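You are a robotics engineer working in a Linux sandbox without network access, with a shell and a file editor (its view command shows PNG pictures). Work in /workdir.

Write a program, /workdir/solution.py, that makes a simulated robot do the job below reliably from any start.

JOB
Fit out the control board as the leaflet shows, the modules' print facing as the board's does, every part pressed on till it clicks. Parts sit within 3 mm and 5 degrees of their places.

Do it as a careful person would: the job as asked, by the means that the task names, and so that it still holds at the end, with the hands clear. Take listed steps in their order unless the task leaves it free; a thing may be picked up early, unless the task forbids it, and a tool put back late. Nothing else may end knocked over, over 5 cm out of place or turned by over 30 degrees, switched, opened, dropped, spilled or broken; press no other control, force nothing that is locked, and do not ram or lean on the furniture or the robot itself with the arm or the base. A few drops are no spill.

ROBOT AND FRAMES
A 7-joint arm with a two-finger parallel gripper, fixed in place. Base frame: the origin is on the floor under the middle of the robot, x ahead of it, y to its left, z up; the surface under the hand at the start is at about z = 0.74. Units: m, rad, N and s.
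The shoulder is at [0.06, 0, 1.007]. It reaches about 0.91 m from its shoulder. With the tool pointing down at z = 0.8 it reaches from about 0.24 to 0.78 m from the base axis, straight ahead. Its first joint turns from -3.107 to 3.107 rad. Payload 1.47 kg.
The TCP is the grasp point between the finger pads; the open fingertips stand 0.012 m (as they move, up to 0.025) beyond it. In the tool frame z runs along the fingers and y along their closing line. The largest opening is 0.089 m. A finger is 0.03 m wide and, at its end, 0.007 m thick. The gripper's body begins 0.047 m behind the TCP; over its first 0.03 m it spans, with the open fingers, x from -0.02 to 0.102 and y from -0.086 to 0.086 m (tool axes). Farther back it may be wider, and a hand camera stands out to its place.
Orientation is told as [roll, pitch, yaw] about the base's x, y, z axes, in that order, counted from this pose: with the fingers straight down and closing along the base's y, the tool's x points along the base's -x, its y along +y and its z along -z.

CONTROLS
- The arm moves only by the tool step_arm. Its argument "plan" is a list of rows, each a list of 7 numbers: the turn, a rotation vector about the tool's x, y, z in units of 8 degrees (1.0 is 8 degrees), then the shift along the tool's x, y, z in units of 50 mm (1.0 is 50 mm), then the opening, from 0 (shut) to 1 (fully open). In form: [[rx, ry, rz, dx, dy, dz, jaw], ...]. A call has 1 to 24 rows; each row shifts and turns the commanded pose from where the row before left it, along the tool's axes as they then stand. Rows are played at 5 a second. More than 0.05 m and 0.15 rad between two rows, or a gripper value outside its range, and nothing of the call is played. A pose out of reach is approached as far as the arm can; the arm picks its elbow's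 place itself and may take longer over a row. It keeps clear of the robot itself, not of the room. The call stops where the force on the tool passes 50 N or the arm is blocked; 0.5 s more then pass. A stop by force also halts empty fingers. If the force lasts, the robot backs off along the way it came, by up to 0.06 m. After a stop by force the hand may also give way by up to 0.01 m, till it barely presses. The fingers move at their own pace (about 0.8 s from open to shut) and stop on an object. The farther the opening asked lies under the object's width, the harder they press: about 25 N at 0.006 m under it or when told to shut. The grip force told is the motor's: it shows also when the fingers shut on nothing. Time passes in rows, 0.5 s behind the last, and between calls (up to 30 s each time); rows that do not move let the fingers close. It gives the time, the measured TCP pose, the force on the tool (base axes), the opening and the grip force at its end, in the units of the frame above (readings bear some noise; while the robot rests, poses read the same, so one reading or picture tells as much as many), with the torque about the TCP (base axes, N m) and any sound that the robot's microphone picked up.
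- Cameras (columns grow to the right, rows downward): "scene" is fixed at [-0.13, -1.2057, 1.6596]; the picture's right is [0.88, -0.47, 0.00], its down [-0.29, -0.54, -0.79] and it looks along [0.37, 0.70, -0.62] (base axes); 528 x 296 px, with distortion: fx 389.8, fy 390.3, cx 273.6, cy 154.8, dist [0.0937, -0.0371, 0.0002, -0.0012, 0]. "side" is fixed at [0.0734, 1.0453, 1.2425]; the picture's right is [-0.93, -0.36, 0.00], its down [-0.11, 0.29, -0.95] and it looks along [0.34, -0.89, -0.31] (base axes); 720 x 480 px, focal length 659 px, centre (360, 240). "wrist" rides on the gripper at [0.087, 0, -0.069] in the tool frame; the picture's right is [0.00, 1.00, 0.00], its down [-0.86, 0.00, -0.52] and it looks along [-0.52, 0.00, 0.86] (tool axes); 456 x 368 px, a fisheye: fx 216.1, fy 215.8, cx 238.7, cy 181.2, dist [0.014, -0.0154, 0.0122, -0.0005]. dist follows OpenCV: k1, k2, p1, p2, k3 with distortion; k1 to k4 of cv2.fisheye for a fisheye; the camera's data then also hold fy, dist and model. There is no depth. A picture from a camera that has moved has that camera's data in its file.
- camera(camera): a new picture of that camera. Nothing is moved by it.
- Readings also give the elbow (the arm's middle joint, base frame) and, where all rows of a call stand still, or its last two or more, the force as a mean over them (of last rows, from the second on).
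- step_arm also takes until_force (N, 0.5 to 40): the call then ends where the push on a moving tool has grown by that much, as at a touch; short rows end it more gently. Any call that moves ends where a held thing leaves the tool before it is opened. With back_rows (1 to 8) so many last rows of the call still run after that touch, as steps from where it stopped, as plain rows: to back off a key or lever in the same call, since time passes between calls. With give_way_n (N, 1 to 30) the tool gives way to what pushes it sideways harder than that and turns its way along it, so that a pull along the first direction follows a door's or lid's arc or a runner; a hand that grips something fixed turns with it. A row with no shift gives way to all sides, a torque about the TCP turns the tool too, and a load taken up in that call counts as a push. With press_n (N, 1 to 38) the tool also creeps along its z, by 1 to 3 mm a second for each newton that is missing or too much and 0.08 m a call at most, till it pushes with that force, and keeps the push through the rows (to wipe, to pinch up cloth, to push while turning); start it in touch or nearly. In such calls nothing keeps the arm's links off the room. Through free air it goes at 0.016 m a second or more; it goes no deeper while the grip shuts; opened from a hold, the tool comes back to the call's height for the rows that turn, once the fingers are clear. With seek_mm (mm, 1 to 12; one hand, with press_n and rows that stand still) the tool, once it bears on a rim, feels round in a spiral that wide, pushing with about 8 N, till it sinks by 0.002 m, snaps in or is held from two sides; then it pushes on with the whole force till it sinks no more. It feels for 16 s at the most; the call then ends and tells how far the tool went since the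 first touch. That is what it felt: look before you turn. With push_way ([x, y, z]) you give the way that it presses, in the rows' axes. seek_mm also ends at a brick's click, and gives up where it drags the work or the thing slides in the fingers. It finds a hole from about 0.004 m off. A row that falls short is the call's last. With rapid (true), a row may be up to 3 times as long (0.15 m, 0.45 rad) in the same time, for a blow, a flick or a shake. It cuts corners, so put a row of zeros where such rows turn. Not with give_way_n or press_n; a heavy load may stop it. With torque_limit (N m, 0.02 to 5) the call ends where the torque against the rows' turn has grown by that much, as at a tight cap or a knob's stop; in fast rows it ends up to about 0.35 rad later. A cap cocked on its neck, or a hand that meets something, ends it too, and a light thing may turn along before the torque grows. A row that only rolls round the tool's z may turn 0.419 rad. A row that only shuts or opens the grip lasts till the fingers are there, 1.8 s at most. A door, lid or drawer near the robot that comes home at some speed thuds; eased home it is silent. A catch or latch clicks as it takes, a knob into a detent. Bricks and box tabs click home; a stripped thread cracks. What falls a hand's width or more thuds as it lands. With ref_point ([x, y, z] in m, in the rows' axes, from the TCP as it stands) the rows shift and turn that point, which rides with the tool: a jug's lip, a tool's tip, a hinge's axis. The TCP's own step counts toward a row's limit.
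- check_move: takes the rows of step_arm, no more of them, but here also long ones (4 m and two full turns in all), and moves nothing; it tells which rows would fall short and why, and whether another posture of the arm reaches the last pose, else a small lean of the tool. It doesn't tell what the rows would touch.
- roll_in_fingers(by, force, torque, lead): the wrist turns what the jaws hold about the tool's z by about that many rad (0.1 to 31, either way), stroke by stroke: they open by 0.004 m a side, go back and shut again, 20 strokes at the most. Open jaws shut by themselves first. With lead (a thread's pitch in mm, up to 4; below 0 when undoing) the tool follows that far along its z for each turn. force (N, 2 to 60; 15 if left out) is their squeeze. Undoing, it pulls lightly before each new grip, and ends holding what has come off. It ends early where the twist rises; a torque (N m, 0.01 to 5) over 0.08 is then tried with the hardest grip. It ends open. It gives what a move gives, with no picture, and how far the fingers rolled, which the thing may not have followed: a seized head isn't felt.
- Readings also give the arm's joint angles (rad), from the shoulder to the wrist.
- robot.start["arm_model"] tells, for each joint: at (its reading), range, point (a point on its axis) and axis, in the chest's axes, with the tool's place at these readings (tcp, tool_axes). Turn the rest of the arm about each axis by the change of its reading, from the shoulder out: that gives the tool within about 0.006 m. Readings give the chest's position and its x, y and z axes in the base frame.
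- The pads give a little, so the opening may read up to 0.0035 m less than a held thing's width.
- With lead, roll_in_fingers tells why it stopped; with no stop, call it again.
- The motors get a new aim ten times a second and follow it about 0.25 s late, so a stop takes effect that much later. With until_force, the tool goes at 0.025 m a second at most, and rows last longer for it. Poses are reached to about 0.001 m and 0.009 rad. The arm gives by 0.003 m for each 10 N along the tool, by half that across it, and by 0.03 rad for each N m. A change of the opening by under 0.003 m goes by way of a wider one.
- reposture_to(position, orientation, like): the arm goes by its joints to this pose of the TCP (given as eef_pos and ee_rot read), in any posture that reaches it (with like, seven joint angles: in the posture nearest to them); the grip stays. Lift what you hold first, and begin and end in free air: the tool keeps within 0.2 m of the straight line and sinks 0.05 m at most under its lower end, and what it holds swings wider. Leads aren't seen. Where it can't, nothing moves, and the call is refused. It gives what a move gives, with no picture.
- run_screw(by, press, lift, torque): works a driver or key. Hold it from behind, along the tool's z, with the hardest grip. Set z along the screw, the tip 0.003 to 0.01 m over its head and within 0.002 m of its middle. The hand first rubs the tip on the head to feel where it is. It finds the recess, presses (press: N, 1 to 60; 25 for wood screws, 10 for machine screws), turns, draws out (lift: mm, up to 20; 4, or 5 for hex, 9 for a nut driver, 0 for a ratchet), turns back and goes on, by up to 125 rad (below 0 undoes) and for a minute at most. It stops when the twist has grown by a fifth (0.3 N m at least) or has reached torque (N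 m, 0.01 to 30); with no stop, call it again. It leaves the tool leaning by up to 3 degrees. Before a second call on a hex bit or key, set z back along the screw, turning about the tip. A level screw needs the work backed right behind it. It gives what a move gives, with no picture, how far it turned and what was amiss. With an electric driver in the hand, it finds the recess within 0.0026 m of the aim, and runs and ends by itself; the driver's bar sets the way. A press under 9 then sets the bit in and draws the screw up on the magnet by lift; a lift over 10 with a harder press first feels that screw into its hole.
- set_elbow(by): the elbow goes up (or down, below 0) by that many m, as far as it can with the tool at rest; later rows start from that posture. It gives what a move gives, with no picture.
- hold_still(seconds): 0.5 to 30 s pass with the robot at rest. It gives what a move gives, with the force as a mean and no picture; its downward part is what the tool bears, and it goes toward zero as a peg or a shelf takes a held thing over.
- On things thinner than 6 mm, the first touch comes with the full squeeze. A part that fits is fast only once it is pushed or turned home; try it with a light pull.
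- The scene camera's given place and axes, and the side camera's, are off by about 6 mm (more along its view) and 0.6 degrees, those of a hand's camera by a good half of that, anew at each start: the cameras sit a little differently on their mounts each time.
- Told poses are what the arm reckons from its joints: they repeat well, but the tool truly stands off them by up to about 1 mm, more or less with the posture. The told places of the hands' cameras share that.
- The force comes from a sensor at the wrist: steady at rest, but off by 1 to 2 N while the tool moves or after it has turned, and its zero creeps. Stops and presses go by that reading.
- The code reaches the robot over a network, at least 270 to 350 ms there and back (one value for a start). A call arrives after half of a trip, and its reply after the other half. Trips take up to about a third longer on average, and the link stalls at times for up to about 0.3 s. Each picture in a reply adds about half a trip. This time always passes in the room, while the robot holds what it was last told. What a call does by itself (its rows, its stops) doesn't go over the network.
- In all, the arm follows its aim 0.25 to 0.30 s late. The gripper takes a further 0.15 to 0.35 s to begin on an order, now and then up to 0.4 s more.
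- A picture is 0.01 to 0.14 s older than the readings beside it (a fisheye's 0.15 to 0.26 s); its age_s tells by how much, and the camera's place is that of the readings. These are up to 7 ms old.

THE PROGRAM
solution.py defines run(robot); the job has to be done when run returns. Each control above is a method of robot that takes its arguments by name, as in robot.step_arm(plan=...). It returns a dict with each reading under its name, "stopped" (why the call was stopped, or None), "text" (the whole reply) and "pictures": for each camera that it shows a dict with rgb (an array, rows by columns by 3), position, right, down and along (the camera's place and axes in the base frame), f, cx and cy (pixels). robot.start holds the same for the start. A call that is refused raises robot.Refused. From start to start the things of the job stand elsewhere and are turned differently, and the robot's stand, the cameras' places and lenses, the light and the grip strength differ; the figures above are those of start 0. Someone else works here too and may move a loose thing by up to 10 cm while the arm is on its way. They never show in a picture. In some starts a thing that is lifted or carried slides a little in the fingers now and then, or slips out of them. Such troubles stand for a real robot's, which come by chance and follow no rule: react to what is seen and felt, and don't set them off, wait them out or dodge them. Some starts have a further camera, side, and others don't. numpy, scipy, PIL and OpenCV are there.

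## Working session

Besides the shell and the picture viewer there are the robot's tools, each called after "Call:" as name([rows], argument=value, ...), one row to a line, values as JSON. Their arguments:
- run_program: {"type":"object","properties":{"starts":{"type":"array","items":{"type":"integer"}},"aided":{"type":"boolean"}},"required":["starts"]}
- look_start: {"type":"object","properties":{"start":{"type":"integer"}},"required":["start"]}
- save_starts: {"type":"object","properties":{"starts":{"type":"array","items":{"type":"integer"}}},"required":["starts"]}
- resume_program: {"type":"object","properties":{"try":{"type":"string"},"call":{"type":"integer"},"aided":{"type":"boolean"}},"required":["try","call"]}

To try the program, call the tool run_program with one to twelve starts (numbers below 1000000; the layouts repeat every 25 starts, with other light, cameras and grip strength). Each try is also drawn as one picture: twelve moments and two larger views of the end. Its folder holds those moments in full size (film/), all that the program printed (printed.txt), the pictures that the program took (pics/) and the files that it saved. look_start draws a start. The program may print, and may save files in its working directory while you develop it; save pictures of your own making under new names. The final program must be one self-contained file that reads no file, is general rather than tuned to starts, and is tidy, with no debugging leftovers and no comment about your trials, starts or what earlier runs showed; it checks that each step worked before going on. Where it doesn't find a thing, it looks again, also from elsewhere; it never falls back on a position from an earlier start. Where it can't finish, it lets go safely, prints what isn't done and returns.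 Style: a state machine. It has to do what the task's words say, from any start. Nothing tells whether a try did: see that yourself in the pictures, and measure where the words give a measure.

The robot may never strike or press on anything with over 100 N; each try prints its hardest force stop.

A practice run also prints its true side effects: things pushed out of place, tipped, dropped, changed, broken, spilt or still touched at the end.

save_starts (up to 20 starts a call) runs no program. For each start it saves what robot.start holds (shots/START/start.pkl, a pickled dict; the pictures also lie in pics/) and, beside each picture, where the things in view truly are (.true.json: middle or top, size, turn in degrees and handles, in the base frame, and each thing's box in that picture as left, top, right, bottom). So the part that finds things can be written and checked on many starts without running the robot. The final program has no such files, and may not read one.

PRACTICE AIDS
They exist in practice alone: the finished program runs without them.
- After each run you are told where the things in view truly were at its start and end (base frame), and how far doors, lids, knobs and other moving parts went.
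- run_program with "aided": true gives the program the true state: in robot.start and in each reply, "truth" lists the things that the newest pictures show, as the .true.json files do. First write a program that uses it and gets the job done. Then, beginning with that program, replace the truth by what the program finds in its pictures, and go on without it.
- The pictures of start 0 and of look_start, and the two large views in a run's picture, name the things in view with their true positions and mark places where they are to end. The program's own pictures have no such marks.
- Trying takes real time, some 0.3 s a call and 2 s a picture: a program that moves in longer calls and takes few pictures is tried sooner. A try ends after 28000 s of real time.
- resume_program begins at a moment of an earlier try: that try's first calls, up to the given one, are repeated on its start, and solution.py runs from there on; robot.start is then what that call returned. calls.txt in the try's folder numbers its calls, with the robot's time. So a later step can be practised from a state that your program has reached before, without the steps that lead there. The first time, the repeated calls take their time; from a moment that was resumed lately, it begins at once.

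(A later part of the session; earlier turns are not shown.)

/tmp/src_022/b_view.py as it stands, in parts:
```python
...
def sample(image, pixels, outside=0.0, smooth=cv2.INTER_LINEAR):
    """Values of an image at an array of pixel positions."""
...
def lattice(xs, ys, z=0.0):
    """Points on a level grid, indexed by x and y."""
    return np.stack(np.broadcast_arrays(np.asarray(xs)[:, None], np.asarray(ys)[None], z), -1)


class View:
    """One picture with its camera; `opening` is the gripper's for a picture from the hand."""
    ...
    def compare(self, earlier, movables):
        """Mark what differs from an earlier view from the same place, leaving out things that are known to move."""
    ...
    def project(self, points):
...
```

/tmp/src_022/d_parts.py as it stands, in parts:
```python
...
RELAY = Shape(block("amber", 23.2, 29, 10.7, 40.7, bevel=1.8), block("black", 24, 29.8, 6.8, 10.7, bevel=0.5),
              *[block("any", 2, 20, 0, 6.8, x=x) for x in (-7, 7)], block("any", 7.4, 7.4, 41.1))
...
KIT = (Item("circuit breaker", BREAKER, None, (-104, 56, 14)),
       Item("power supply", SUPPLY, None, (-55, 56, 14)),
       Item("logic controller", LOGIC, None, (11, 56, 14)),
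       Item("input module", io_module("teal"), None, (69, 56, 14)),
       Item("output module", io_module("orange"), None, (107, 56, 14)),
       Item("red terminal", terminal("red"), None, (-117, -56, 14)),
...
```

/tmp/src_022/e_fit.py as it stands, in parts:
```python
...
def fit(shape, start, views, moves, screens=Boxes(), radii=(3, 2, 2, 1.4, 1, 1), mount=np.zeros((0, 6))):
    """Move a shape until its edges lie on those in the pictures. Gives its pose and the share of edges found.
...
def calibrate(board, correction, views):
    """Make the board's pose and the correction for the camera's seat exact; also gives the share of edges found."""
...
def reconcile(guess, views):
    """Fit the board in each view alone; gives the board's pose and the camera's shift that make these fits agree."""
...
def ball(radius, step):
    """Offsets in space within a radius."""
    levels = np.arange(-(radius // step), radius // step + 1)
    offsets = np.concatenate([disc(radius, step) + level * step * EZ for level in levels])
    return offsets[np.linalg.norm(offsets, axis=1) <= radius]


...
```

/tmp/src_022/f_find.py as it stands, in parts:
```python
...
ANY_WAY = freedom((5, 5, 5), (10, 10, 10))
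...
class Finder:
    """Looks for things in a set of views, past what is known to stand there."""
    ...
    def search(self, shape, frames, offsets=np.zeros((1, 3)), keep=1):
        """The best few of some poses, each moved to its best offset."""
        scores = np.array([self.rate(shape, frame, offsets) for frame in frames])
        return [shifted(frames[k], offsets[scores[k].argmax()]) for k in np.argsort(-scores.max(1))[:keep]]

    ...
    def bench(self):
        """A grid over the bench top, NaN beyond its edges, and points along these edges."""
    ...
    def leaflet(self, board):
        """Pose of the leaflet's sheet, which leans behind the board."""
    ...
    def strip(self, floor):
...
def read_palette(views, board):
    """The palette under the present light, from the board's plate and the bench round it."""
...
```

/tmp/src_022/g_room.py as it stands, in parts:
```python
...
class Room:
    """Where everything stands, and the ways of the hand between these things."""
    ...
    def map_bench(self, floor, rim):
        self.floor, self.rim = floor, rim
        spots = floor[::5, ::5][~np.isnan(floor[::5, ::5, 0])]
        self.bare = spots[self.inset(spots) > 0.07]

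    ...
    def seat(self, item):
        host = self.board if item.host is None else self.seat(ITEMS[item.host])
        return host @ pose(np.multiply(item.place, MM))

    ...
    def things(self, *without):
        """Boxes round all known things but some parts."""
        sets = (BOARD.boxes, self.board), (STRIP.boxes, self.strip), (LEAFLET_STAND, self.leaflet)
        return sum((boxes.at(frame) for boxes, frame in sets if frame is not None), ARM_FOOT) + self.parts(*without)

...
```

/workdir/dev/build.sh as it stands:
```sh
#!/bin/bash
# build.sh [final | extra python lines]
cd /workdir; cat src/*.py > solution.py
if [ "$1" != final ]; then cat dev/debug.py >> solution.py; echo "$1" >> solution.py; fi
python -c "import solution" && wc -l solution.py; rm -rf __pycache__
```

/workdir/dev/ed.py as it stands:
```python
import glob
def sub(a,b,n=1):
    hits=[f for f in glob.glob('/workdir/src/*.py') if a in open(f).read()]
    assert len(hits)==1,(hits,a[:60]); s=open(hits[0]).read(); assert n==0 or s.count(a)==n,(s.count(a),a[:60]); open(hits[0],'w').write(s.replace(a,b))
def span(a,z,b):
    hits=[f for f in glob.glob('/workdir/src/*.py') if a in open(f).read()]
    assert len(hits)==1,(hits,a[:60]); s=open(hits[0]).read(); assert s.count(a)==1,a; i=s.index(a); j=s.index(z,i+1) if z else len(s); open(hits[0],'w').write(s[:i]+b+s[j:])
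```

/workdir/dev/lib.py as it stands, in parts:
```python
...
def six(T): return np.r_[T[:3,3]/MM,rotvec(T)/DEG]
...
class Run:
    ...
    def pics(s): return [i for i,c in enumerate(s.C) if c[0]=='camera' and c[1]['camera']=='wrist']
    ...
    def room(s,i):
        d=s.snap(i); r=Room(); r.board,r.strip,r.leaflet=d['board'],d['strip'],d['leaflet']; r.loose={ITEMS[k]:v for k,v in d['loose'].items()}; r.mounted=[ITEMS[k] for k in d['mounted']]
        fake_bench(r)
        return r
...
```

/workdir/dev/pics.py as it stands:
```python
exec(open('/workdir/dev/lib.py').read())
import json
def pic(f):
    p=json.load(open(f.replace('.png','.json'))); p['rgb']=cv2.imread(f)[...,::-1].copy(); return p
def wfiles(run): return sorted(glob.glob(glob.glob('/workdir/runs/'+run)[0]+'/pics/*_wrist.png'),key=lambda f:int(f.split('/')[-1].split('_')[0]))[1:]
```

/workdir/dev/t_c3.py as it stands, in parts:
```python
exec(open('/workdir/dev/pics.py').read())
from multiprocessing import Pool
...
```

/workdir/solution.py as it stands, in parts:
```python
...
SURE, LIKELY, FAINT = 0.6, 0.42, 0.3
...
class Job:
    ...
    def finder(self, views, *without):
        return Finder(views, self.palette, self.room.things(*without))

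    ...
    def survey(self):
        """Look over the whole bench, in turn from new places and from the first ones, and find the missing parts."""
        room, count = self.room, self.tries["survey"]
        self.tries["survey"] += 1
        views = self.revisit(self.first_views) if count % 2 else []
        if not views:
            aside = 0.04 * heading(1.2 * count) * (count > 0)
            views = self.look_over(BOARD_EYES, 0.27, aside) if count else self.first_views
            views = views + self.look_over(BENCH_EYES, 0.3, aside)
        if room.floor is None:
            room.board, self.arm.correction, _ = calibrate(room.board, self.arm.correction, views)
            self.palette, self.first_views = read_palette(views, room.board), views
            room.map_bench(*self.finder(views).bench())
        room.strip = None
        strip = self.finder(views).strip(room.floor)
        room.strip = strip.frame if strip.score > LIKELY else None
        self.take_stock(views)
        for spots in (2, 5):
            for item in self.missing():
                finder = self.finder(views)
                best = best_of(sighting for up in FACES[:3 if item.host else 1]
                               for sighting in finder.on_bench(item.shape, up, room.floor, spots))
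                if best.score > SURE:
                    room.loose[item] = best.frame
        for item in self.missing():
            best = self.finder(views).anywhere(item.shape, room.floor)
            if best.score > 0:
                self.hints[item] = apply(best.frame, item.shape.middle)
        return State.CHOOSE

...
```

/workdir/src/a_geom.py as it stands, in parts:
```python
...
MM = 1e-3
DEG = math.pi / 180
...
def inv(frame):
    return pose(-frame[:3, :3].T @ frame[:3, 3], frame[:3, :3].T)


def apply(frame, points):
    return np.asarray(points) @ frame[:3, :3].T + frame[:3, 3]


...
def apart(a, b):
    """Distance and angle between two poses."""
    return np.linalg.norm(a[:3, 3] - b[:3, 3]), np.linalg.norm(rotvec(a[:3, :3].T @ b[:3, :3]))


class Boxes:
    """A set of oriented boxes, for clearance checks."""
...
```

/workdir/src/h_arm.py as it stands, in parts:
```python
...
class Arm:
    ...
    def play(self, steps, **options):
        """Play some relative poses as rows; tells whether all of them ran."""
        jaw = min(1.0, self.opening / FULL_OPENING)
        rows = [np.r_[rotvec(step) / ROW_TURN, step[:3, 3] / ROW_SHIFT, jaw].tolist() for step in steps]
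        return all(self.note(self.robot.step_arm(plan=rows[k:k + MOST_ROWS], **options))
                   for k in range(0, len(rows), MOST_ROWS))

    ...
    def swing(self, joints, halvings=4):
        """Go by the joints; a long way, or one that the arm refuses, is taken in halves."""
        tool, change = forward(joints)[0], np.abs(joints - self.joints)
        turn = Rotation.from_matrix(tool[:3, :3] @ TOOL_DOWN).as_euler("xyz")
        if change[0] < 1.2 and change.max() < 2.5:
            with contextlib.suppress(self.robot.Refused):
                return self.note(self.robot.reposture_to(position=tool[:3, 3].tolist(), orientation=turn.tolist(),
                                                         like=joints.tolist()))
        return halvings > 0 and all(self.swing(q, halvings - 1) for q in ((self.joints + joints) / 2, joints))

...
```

```bash
cd /workdir/dev; export OMP_NUM_THREADS=1; cat > t_end.py <<'EOF'
exec(open('/workdir/dev/pics.py').read())
import re
tiles=[]
for d in sorted(glob.glob('/workdir/runs/'+sys.argv[1])):
    run=d.split('/')[-1]; F=wfiles(run); V=[View(pic(f),.0888) for f in F[:15]]
    b,C,f=calibrate(*reconcile(max(map(sight_board,V[:3]),key=lambda s:s[0])[1],V[:3]),V[:3]); b,C,f=calibrate(b,C,V)
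    E=[View(pic(f),.038,C) for f in F[-3:]]; r=Room(); r.board=b; r.mounted=list(KIT); pal=read_palette(V,b); out=[]
    for it in KIT:
        fd=Finder(E,pal,r.things(it)); g=fd.search(it.shape,[r.seat(it)],ball(.009,.0015))[0]
        g=fit(it.shape,g,E,ANY_WAY,r.things(it))[0]
        out.append((np.linalg.norm(apply(g,it.shape.middle)-apply(r.seat(it),it.shape.middle))/MM,apart(g,r.seat(it))[1]/DEG))
    out=np.array(out); print(run,'cal %.2f'%f,'worst mm %.1f (%s) deg %.1f (%s)'%(out[:,0].max(),KIT[out[:,0].argmax()].name,out[:,1].max(),KIT[out[:,1].argmax()].name),'K1,K2,fuse',out[15:].round(1).tolist())
    P=apply(b,lattice(np.linspace(-.165,.165,480),np.linspace(.125,-.115,350),.045)).transpose(1,0,2)
    im=sample(E[1].rgb,E[1].project(P),smooth=cv2.INTER_CUBIC); im=np.ascontiguousarray((255*np.clip(im/255,0,1)**.75).astype(np.uint8)); cv2.putText(im,run[9:],(4,180),0,.6,(255,0,0),2); tiles.append(im)
    s=''.join({'reposture_to':'R','camera':'c','step_arm':'s'}[l.split()[3]] for l in open(d+'/calls.txt'))
    ev=[]
    for m in re.finditer(r'(?P<M>R+cs+cs{3,4}R+cs+cs{5,9}(?=R))|(?P<T>R+cs+cs{3,4}R+cs+cs{3}(?=R))|(?P<L>(R+c(?=R))+)|(?P<X>R+[cs]+)',s):
        ev.append({'M':'M','T':'t','L':'l%d'%m[0].count('c'),'X':'[%d:%s]'%(m.start()+1,m[0])}[m.lastgroup])
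    print('    ',' '.join(e for e in ev if e!='l1'))
cv2.imwrite('/tmp/a.png',np.vstack([np.hstack(tiles[i:i+4]) for i in range(0,12,4)])[...,::-1])
EOF
python t_end.py '022*'
```

```text
022_start1000 cal 0.77 worst mm 2.4 (input plug) deg 3.6 (black relay base) K1,K2,fuse [[1.7, 1.7], [1.1, 1.7], [1.2, 3.0]]
     l15 M M M M t M M t M M M [225:Rcscss] l9 M M M M M M M M M l3
022_start1027 cal 0.73 worst mm 2.0 (memory module) deg 3.0 (relay K2) K1,K2,fuse [[1.0, 1.2], [1.4, 3.0], [1.9, 1.3]]
     l15 M t M M M M M [152:Rcscsss] [159:RRss] l8 t M M M [252:RRcscss] l9 M M M M M M M t l8 t l8 M M l3
022_start1055 cal 0.76 worst mm 1.9 (input plug) deg 4.2 (black relay base) K1,K2,fuse [[1.2, 1.6], [1.6, 2.0], [0.9, 1.4]]
     l15 M t M M t [110:Rcscsss] [117:Rss] l31 [185:Rcscsss] [192:RRcss] [197:RRRRcss] [204:RRRRRcss] [212:Rcscsss] l8 M [252:RRcscsss] [260:Rcss] t [278:Rcscsssss] M t M M M M M [419:RRRRcscsss] [429:Rss] l8 M M t [497:Rcscsssss] l8 M M t M [588:Rcscsss] [595:Rss] l31 t l8 t l8 M M l3
022_start1082 cal 0.78 worst mm 4.6 (fuse base) deg 2.8 (black relay base) K1,K2,fuse [[1.5, 1.0], [1.9, 1.2], [1.8, 1.1]]
     l15 M M t M M M M M M t M [228:RRcscsssss] M M [279:Rcss] l8 M t M M M t M M t M l3
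022_start1109 cal 0.66 worst mm 3.4 (fuse base) deg 5.4 (fuse base) K1,K2,fuse [[1.5, 2.5], [2.2, 2.9], [1.5, 0.4]]
     l15 M M M M t M M M M M [207:Rcscss] l8 t M M M M M M t M M M l3
022_start1136 cal 0.70 worst mm 3.5 (blue terminal) deg 3.8 (black relay base) K1,K2,fuse [[1.6, 1.6], [1.3, 1.7], [0.4, 0.8]]
     l15 M M t M M M M M M M M M t M M M M M M t M l3
022_start1162 cal 0.59 worst mm 3.1 (relay K2) deg 6.7 (black relay base) K1,K2,fuse [[1.5, 2.9], [3.1, 2.0], [1.4, 1.0]]
     l15 [32:RRcscsssss] l8 M M M M M M M M M M M M M M [303:Rcscssss] [311:Rcscss] [317:Rcscss] [323:RRcscss] [330:Rcscss] [336:Rcscsss] l8 M t M M t M l3
022_start1188 cal 0.76 worst mm 2.0 (yellow terminal) deg 5.1 (black relay base) K1,K2,fuse [[0.9, 2.0], [0.7, 2.4], [1.0, 0.5]]
     l15 M t M M M t M M M M M M t M t M M t l8 t l8 M M M M M l3
022_start1215 cal 0.74 worst mm 3.0 (fuse base) deg 3.1 (yellow terminal) K1,K2,fuse [[1.0, 1.2], [2.1, 1.7], [2.3, 1.4]]
     l15 M t M M M M M t M M M M M M M t M M M M M l3
022_start1241 cal 0.72 worst mm 1.8 (power supply) deg 4.4 (black relay base) K1,K2,fuse [[1.0, 1.1], [1.6, 2.1], [0.2, 0.6]]
     l15 t M t M M M M M M M M M [237:RRcscsssss] M M M M M M M M l3
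022_start1272 cal 0.76 worst mm 2.4 (memory module) deg 3.1 (input plug) K1,K2,fuse [[0.7, 1.2], [1.2, 2.1], [0.8, 1.3]]
     l15 M M t M t M M M t M M M M M [286:RRcscsssss] M M M M M M t M l3
022_start1281 cal 0.67 worst mm 2.9 (fuse base) deg 3.2 (input plug) K1,K2,fuse [[1.7, 1.2], [1.7, 2.7], [2.3, 1.8]]
     l15 M [49:Rcscsss] [56:Rss] l8 t l8 t l8 M [155:RRcscss] l8 M t M M M [266:Rcscsssss] l9 [294:RRcscsss] [302:Rss] l8 t l8 t l9 M M M M M M t M t l8 t l8 M t M t l8 t l8 M M M l3
```

View /tmp/a.png

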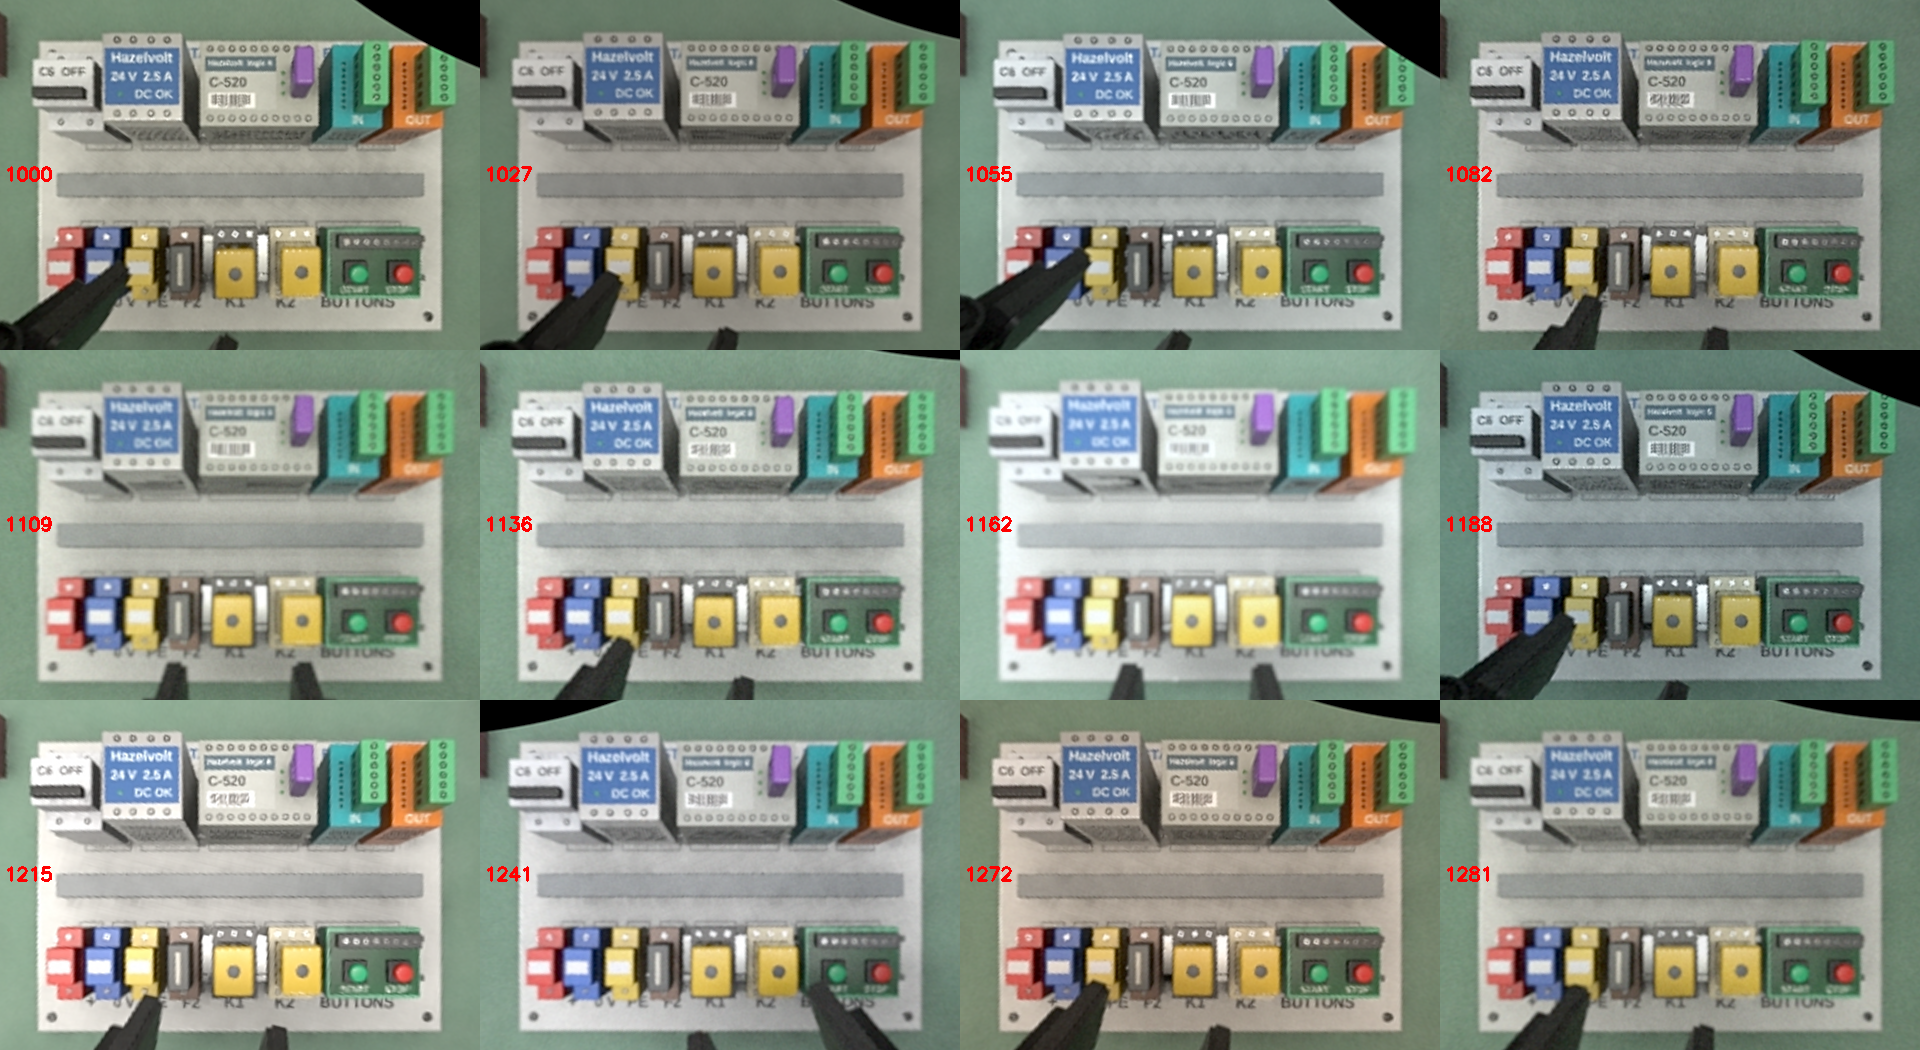

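```bash
cd /workdir/dev; export OMP_NUM_THREADS=1; cat > t_ev.py <<'EOF'
exec(open('/workdir/dev/pics.py').read())
EV=[(1027,159),(1055,117),(1055,429),(1055,503),(1055,595),(1162,39),(1281,56),(1281,272),(1281,302)]
tiles=[]
def T(run,F,cams,j):
    im=cv2.resize(cv2.imread(F[j])[:310],None,fx=.7,fy=.7,interpolation=cv2.INTER_AREA); im=(255*(im/255)**.75).astype(np.uint8); cv2.putText(im,'%d #%d'%(run,cams[j]),(4,16),0,.5,(0,255,255),1); return im
def load(st):
    d=glob.glob(f'/workdir/runs/022_start{st}')[0]
    return wfiles(d.split('/')[-1]),[int(l.split()[0]) for l in open(d+'/calls.txt') if 'camera' in l]
for st,k in EV:
    F,cams=load(st); j=max(i for i,c in enumerate(cams) if c<k); tiles+=[T(st,F,cams,j),T(st,F,cams,j+2)]
for st,ks in ((1055,(189,194,201,209,213,261)),(1162,(306,312,314,320,327,339))):
    F,cams=load(st); tiles+=[T(st,F,cams,int(np.abs(np.array(cams)-k).argmin())) for k in ks]
cv2.imwrite('/tmp/a.png',np.vstack([np.hstack(tiles[i:i+6]) for i in range(0,len(tiles),6)]))
EOF
python t_ev.py; cat > t_k2.py <<'EOF'
exec(open('/workdir/dev/pics.py').read())
for run in ('022_start1162','022_start1109','022_start1215','022_start1281'):
    F=wfiles(run); V=[View(pic(f),.0888) for f in F[:15]]
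    b,C,f=calibrate(*reconcile(max(map(sight_board,V[:3]),key=lambda s:s[0])[1],V[:3]),V[:3]); b,C,f=calibrate(b,C,V)
    E=[View(pic(f),.038,C) for f in F[-3:]]; r=Room(); r.board=b; r.mounted=list(KIT); pal=read_palette(V,b); print(run,six(b),six(C))
    for it in KIT[15:]:
        g=Finder(E,pal,r.things(it)).search(it.shape,[r.seat(it)],ball(.009,.0015))[0]; g=fit(it.shape,g,E,ANY_WAY,r.things(it))[0]
        N=[View(pic(f),.03,C) for f in F[-5:-3]]; h=fit(it.shape,g,E+N,ANY_WAY,r.things(it))[0] if it.shape is RELAY else g
        print('   ',it.name,*[(apply(inv(r.seat(it))@x,it.shape.middle)-it.shape.middle)/MM for x in (g,h)])
EOF
python t_k2.py
```

```text
022_start1162 [500.38  -0.57 740.    -0.04   0.03 -90.04] [2.15 0.74 1.95 0.04 0.14 0.34]
    relay K1 [-1.18  0.83 -0.16] [-0.43  1.05  0.48]
    relay K2 [-0.99  1.66  2.42] [-0.94  1.62  1.82]
    fuse [-0.48  0.81  1.05] [-0.48  0.81  1.05]
022_start1109 [499.45   0.08 739.98  -0.05   0.03 -90.03] [ 0.87  2.28 -6.84  0.32  0.34  0.31]
    relay K1 [ 0.33  0.68 -1.34] [-0.18  1.01  0.7 ]
    relay K2 [0.07 1.44 1.67] [-0.    1.38  1.38]
    fuse [-0.22  0.91  1.17] [-0.22  0.91  1.17]
022_start1215 [ 499.44 -100.27  739.98   -0.     -0.06  -89.98] [ 0.71  1.72 -4.79 -0.11 -0.04 -0.1 ]
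    relay K1 [0.49 0.52 0.66] [0.38 0.41 0.41]
    relay K2 [0.94 1.19 1.4 ] [0.94 1.07 0.81]
    fuse [-0.1   0.69  2.14] [-0.1   0.69  2.14]
022_start1281 [529.08 248.29 739.99   0.02   0.04 -45.  ] [ 3.4   2.64 -2.44 -0.11 -0.31  0.07]
    relay K1 [1.53 0.16 0.75] [1.41 0.08 0.41]
    relay K2 [1.15 1.01 0.69] [1.2  0.98 0.52]
    fuse [0.35 1.03 2.01] [0.35 1.03 2.01]
```

View /tmp/a.png

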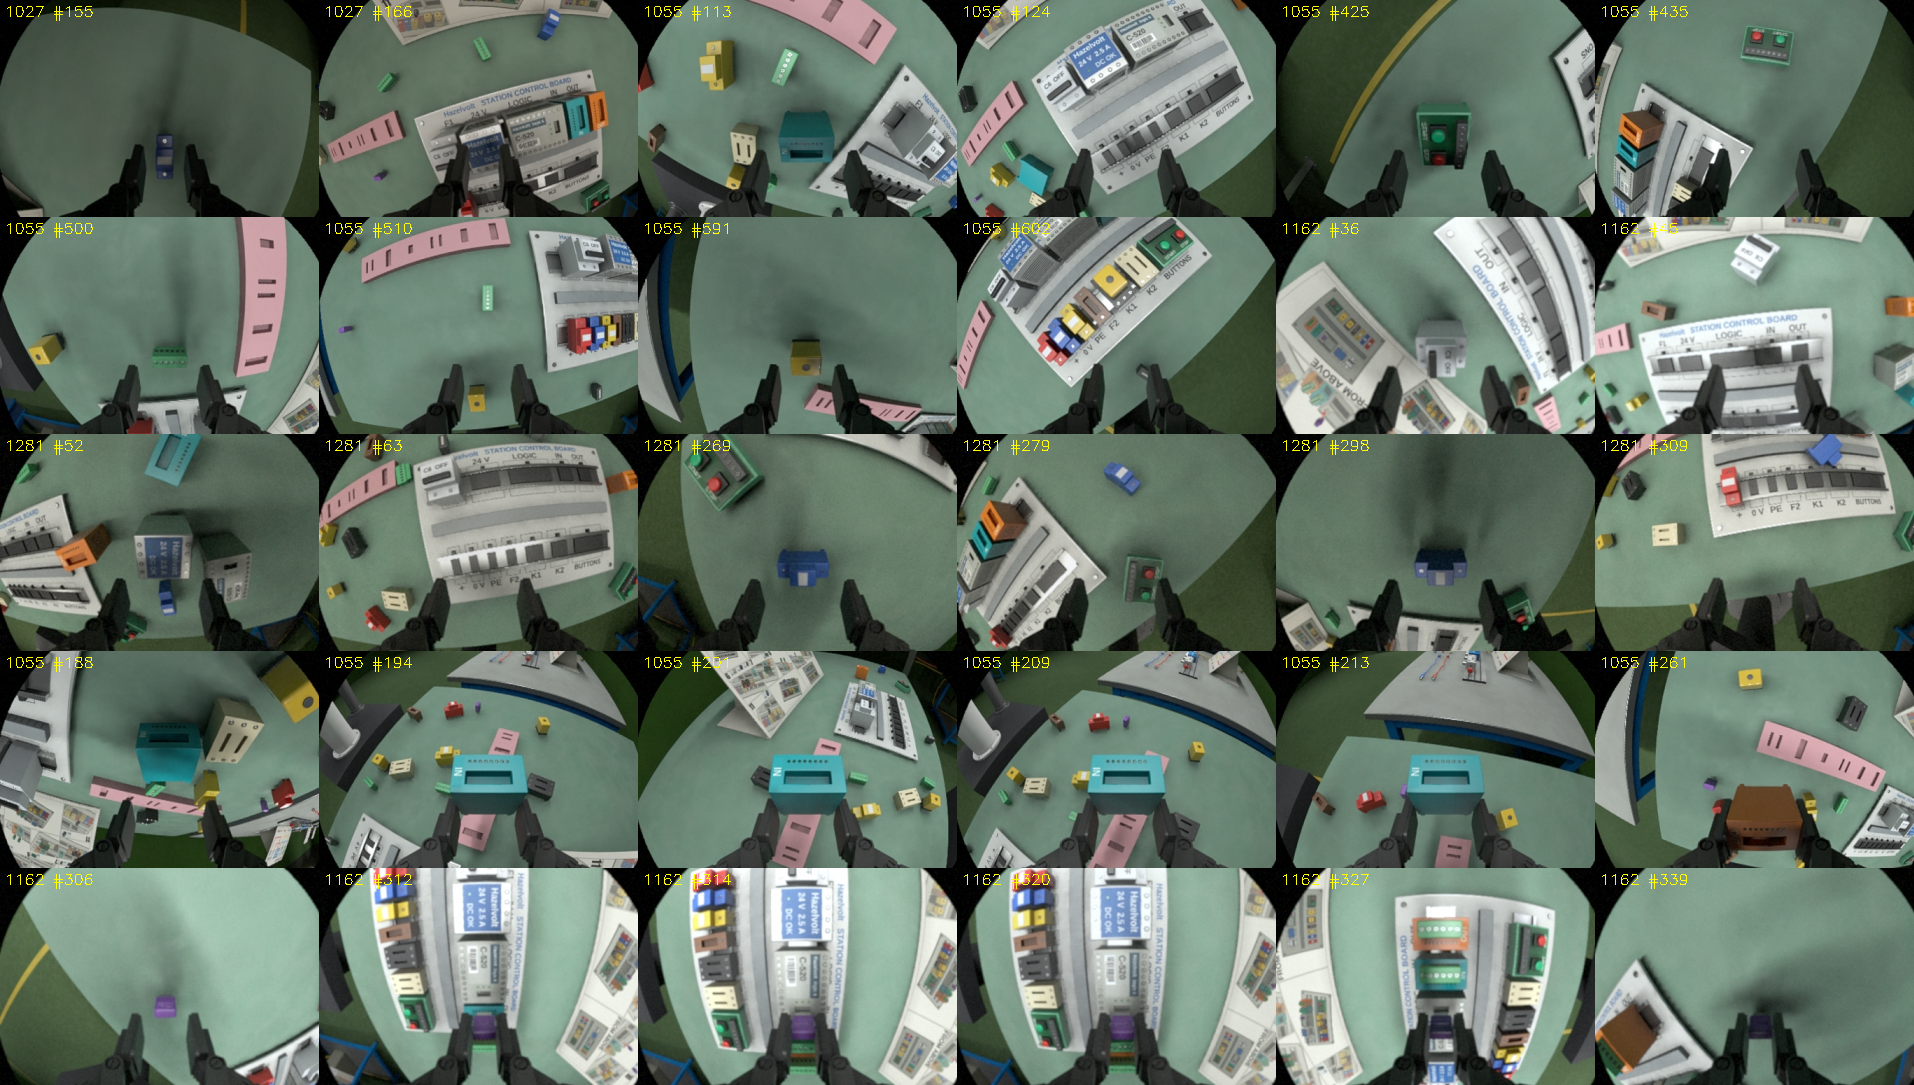

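```bash
cd /workdir/dev; export OMP_NUM_THREADS=1; cat > t_st.py <<'EOF'
exec(open('/workdir/dev/pics.py').read())
run='022_start1055'; F=wfiles(run); cams=[int(l.split()[0]) for l in open(f'/workdir/runs/{run}/calls.txt') if 'camera' in l]
V=[View(pic(f),.0888) for f in F[:15]]
b,C,f=calibrate(*reconcile(max(map(sight_board,V[:3]),key=lambda s:s[0])[1],V[:3]),V[:3]); b,C,f=calibrate(b,C,V)
r=Room(); r.board=b; pal=read_palette(V,b); r.leaflet=Finder(V[:3],pal,r.things()).leaflet(b).frame; r.map_bench(*Finder(V,pal,r.things()).bench())
j=min(i for i,c in enumerate(cams) if c>119)+8; W=[View(pic(f),.058,C) for f in F[j:j+15]]
print('same places',max(np.linalg.norm(v.eye-w.eye) for v,w in zip(V,W)))
print('first survey',Finder(V,pal,r.things()).strip(r.floor).score,'second, plain',Finder(W,pal,r.things()).strip(r.floor).score)
for v,w in zip(V,W): w.compare(v,Boxes())
print('second, with unchanged pixels masked',Finder(W,pal,r.things()).strip(r.floor).score)
EOF
python t_st.py
```

```text
same places 0.0023916138195628493
first survey 0.9767775608999887 second, plain 0.9737806260337616
second, with unchanged pixels masked 0.0
```

```bash
cd /workdir/dev; cat > e.py <<'EOF'
from ed import *
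sub('''        room.strip = None
        strip = self.finder(views).strip(room.floor)
        room.strip = strip.frame if strip.score > LIKELY else None
''','''        last_seen, room.strip = room.strip, None
        strip = self.finder(views).strip(room.floor)
        room.strip = strip.frame if strip.score > LIKELY else last_seen
''')
EOF
python e.py; cd ..; dev/build.sh final; cp -r src /tmp/src_023; md5sum solution.py
```

```text
1814 solution.py
3b7c622907dfae04c9b116e06435ba13  solution.py
```

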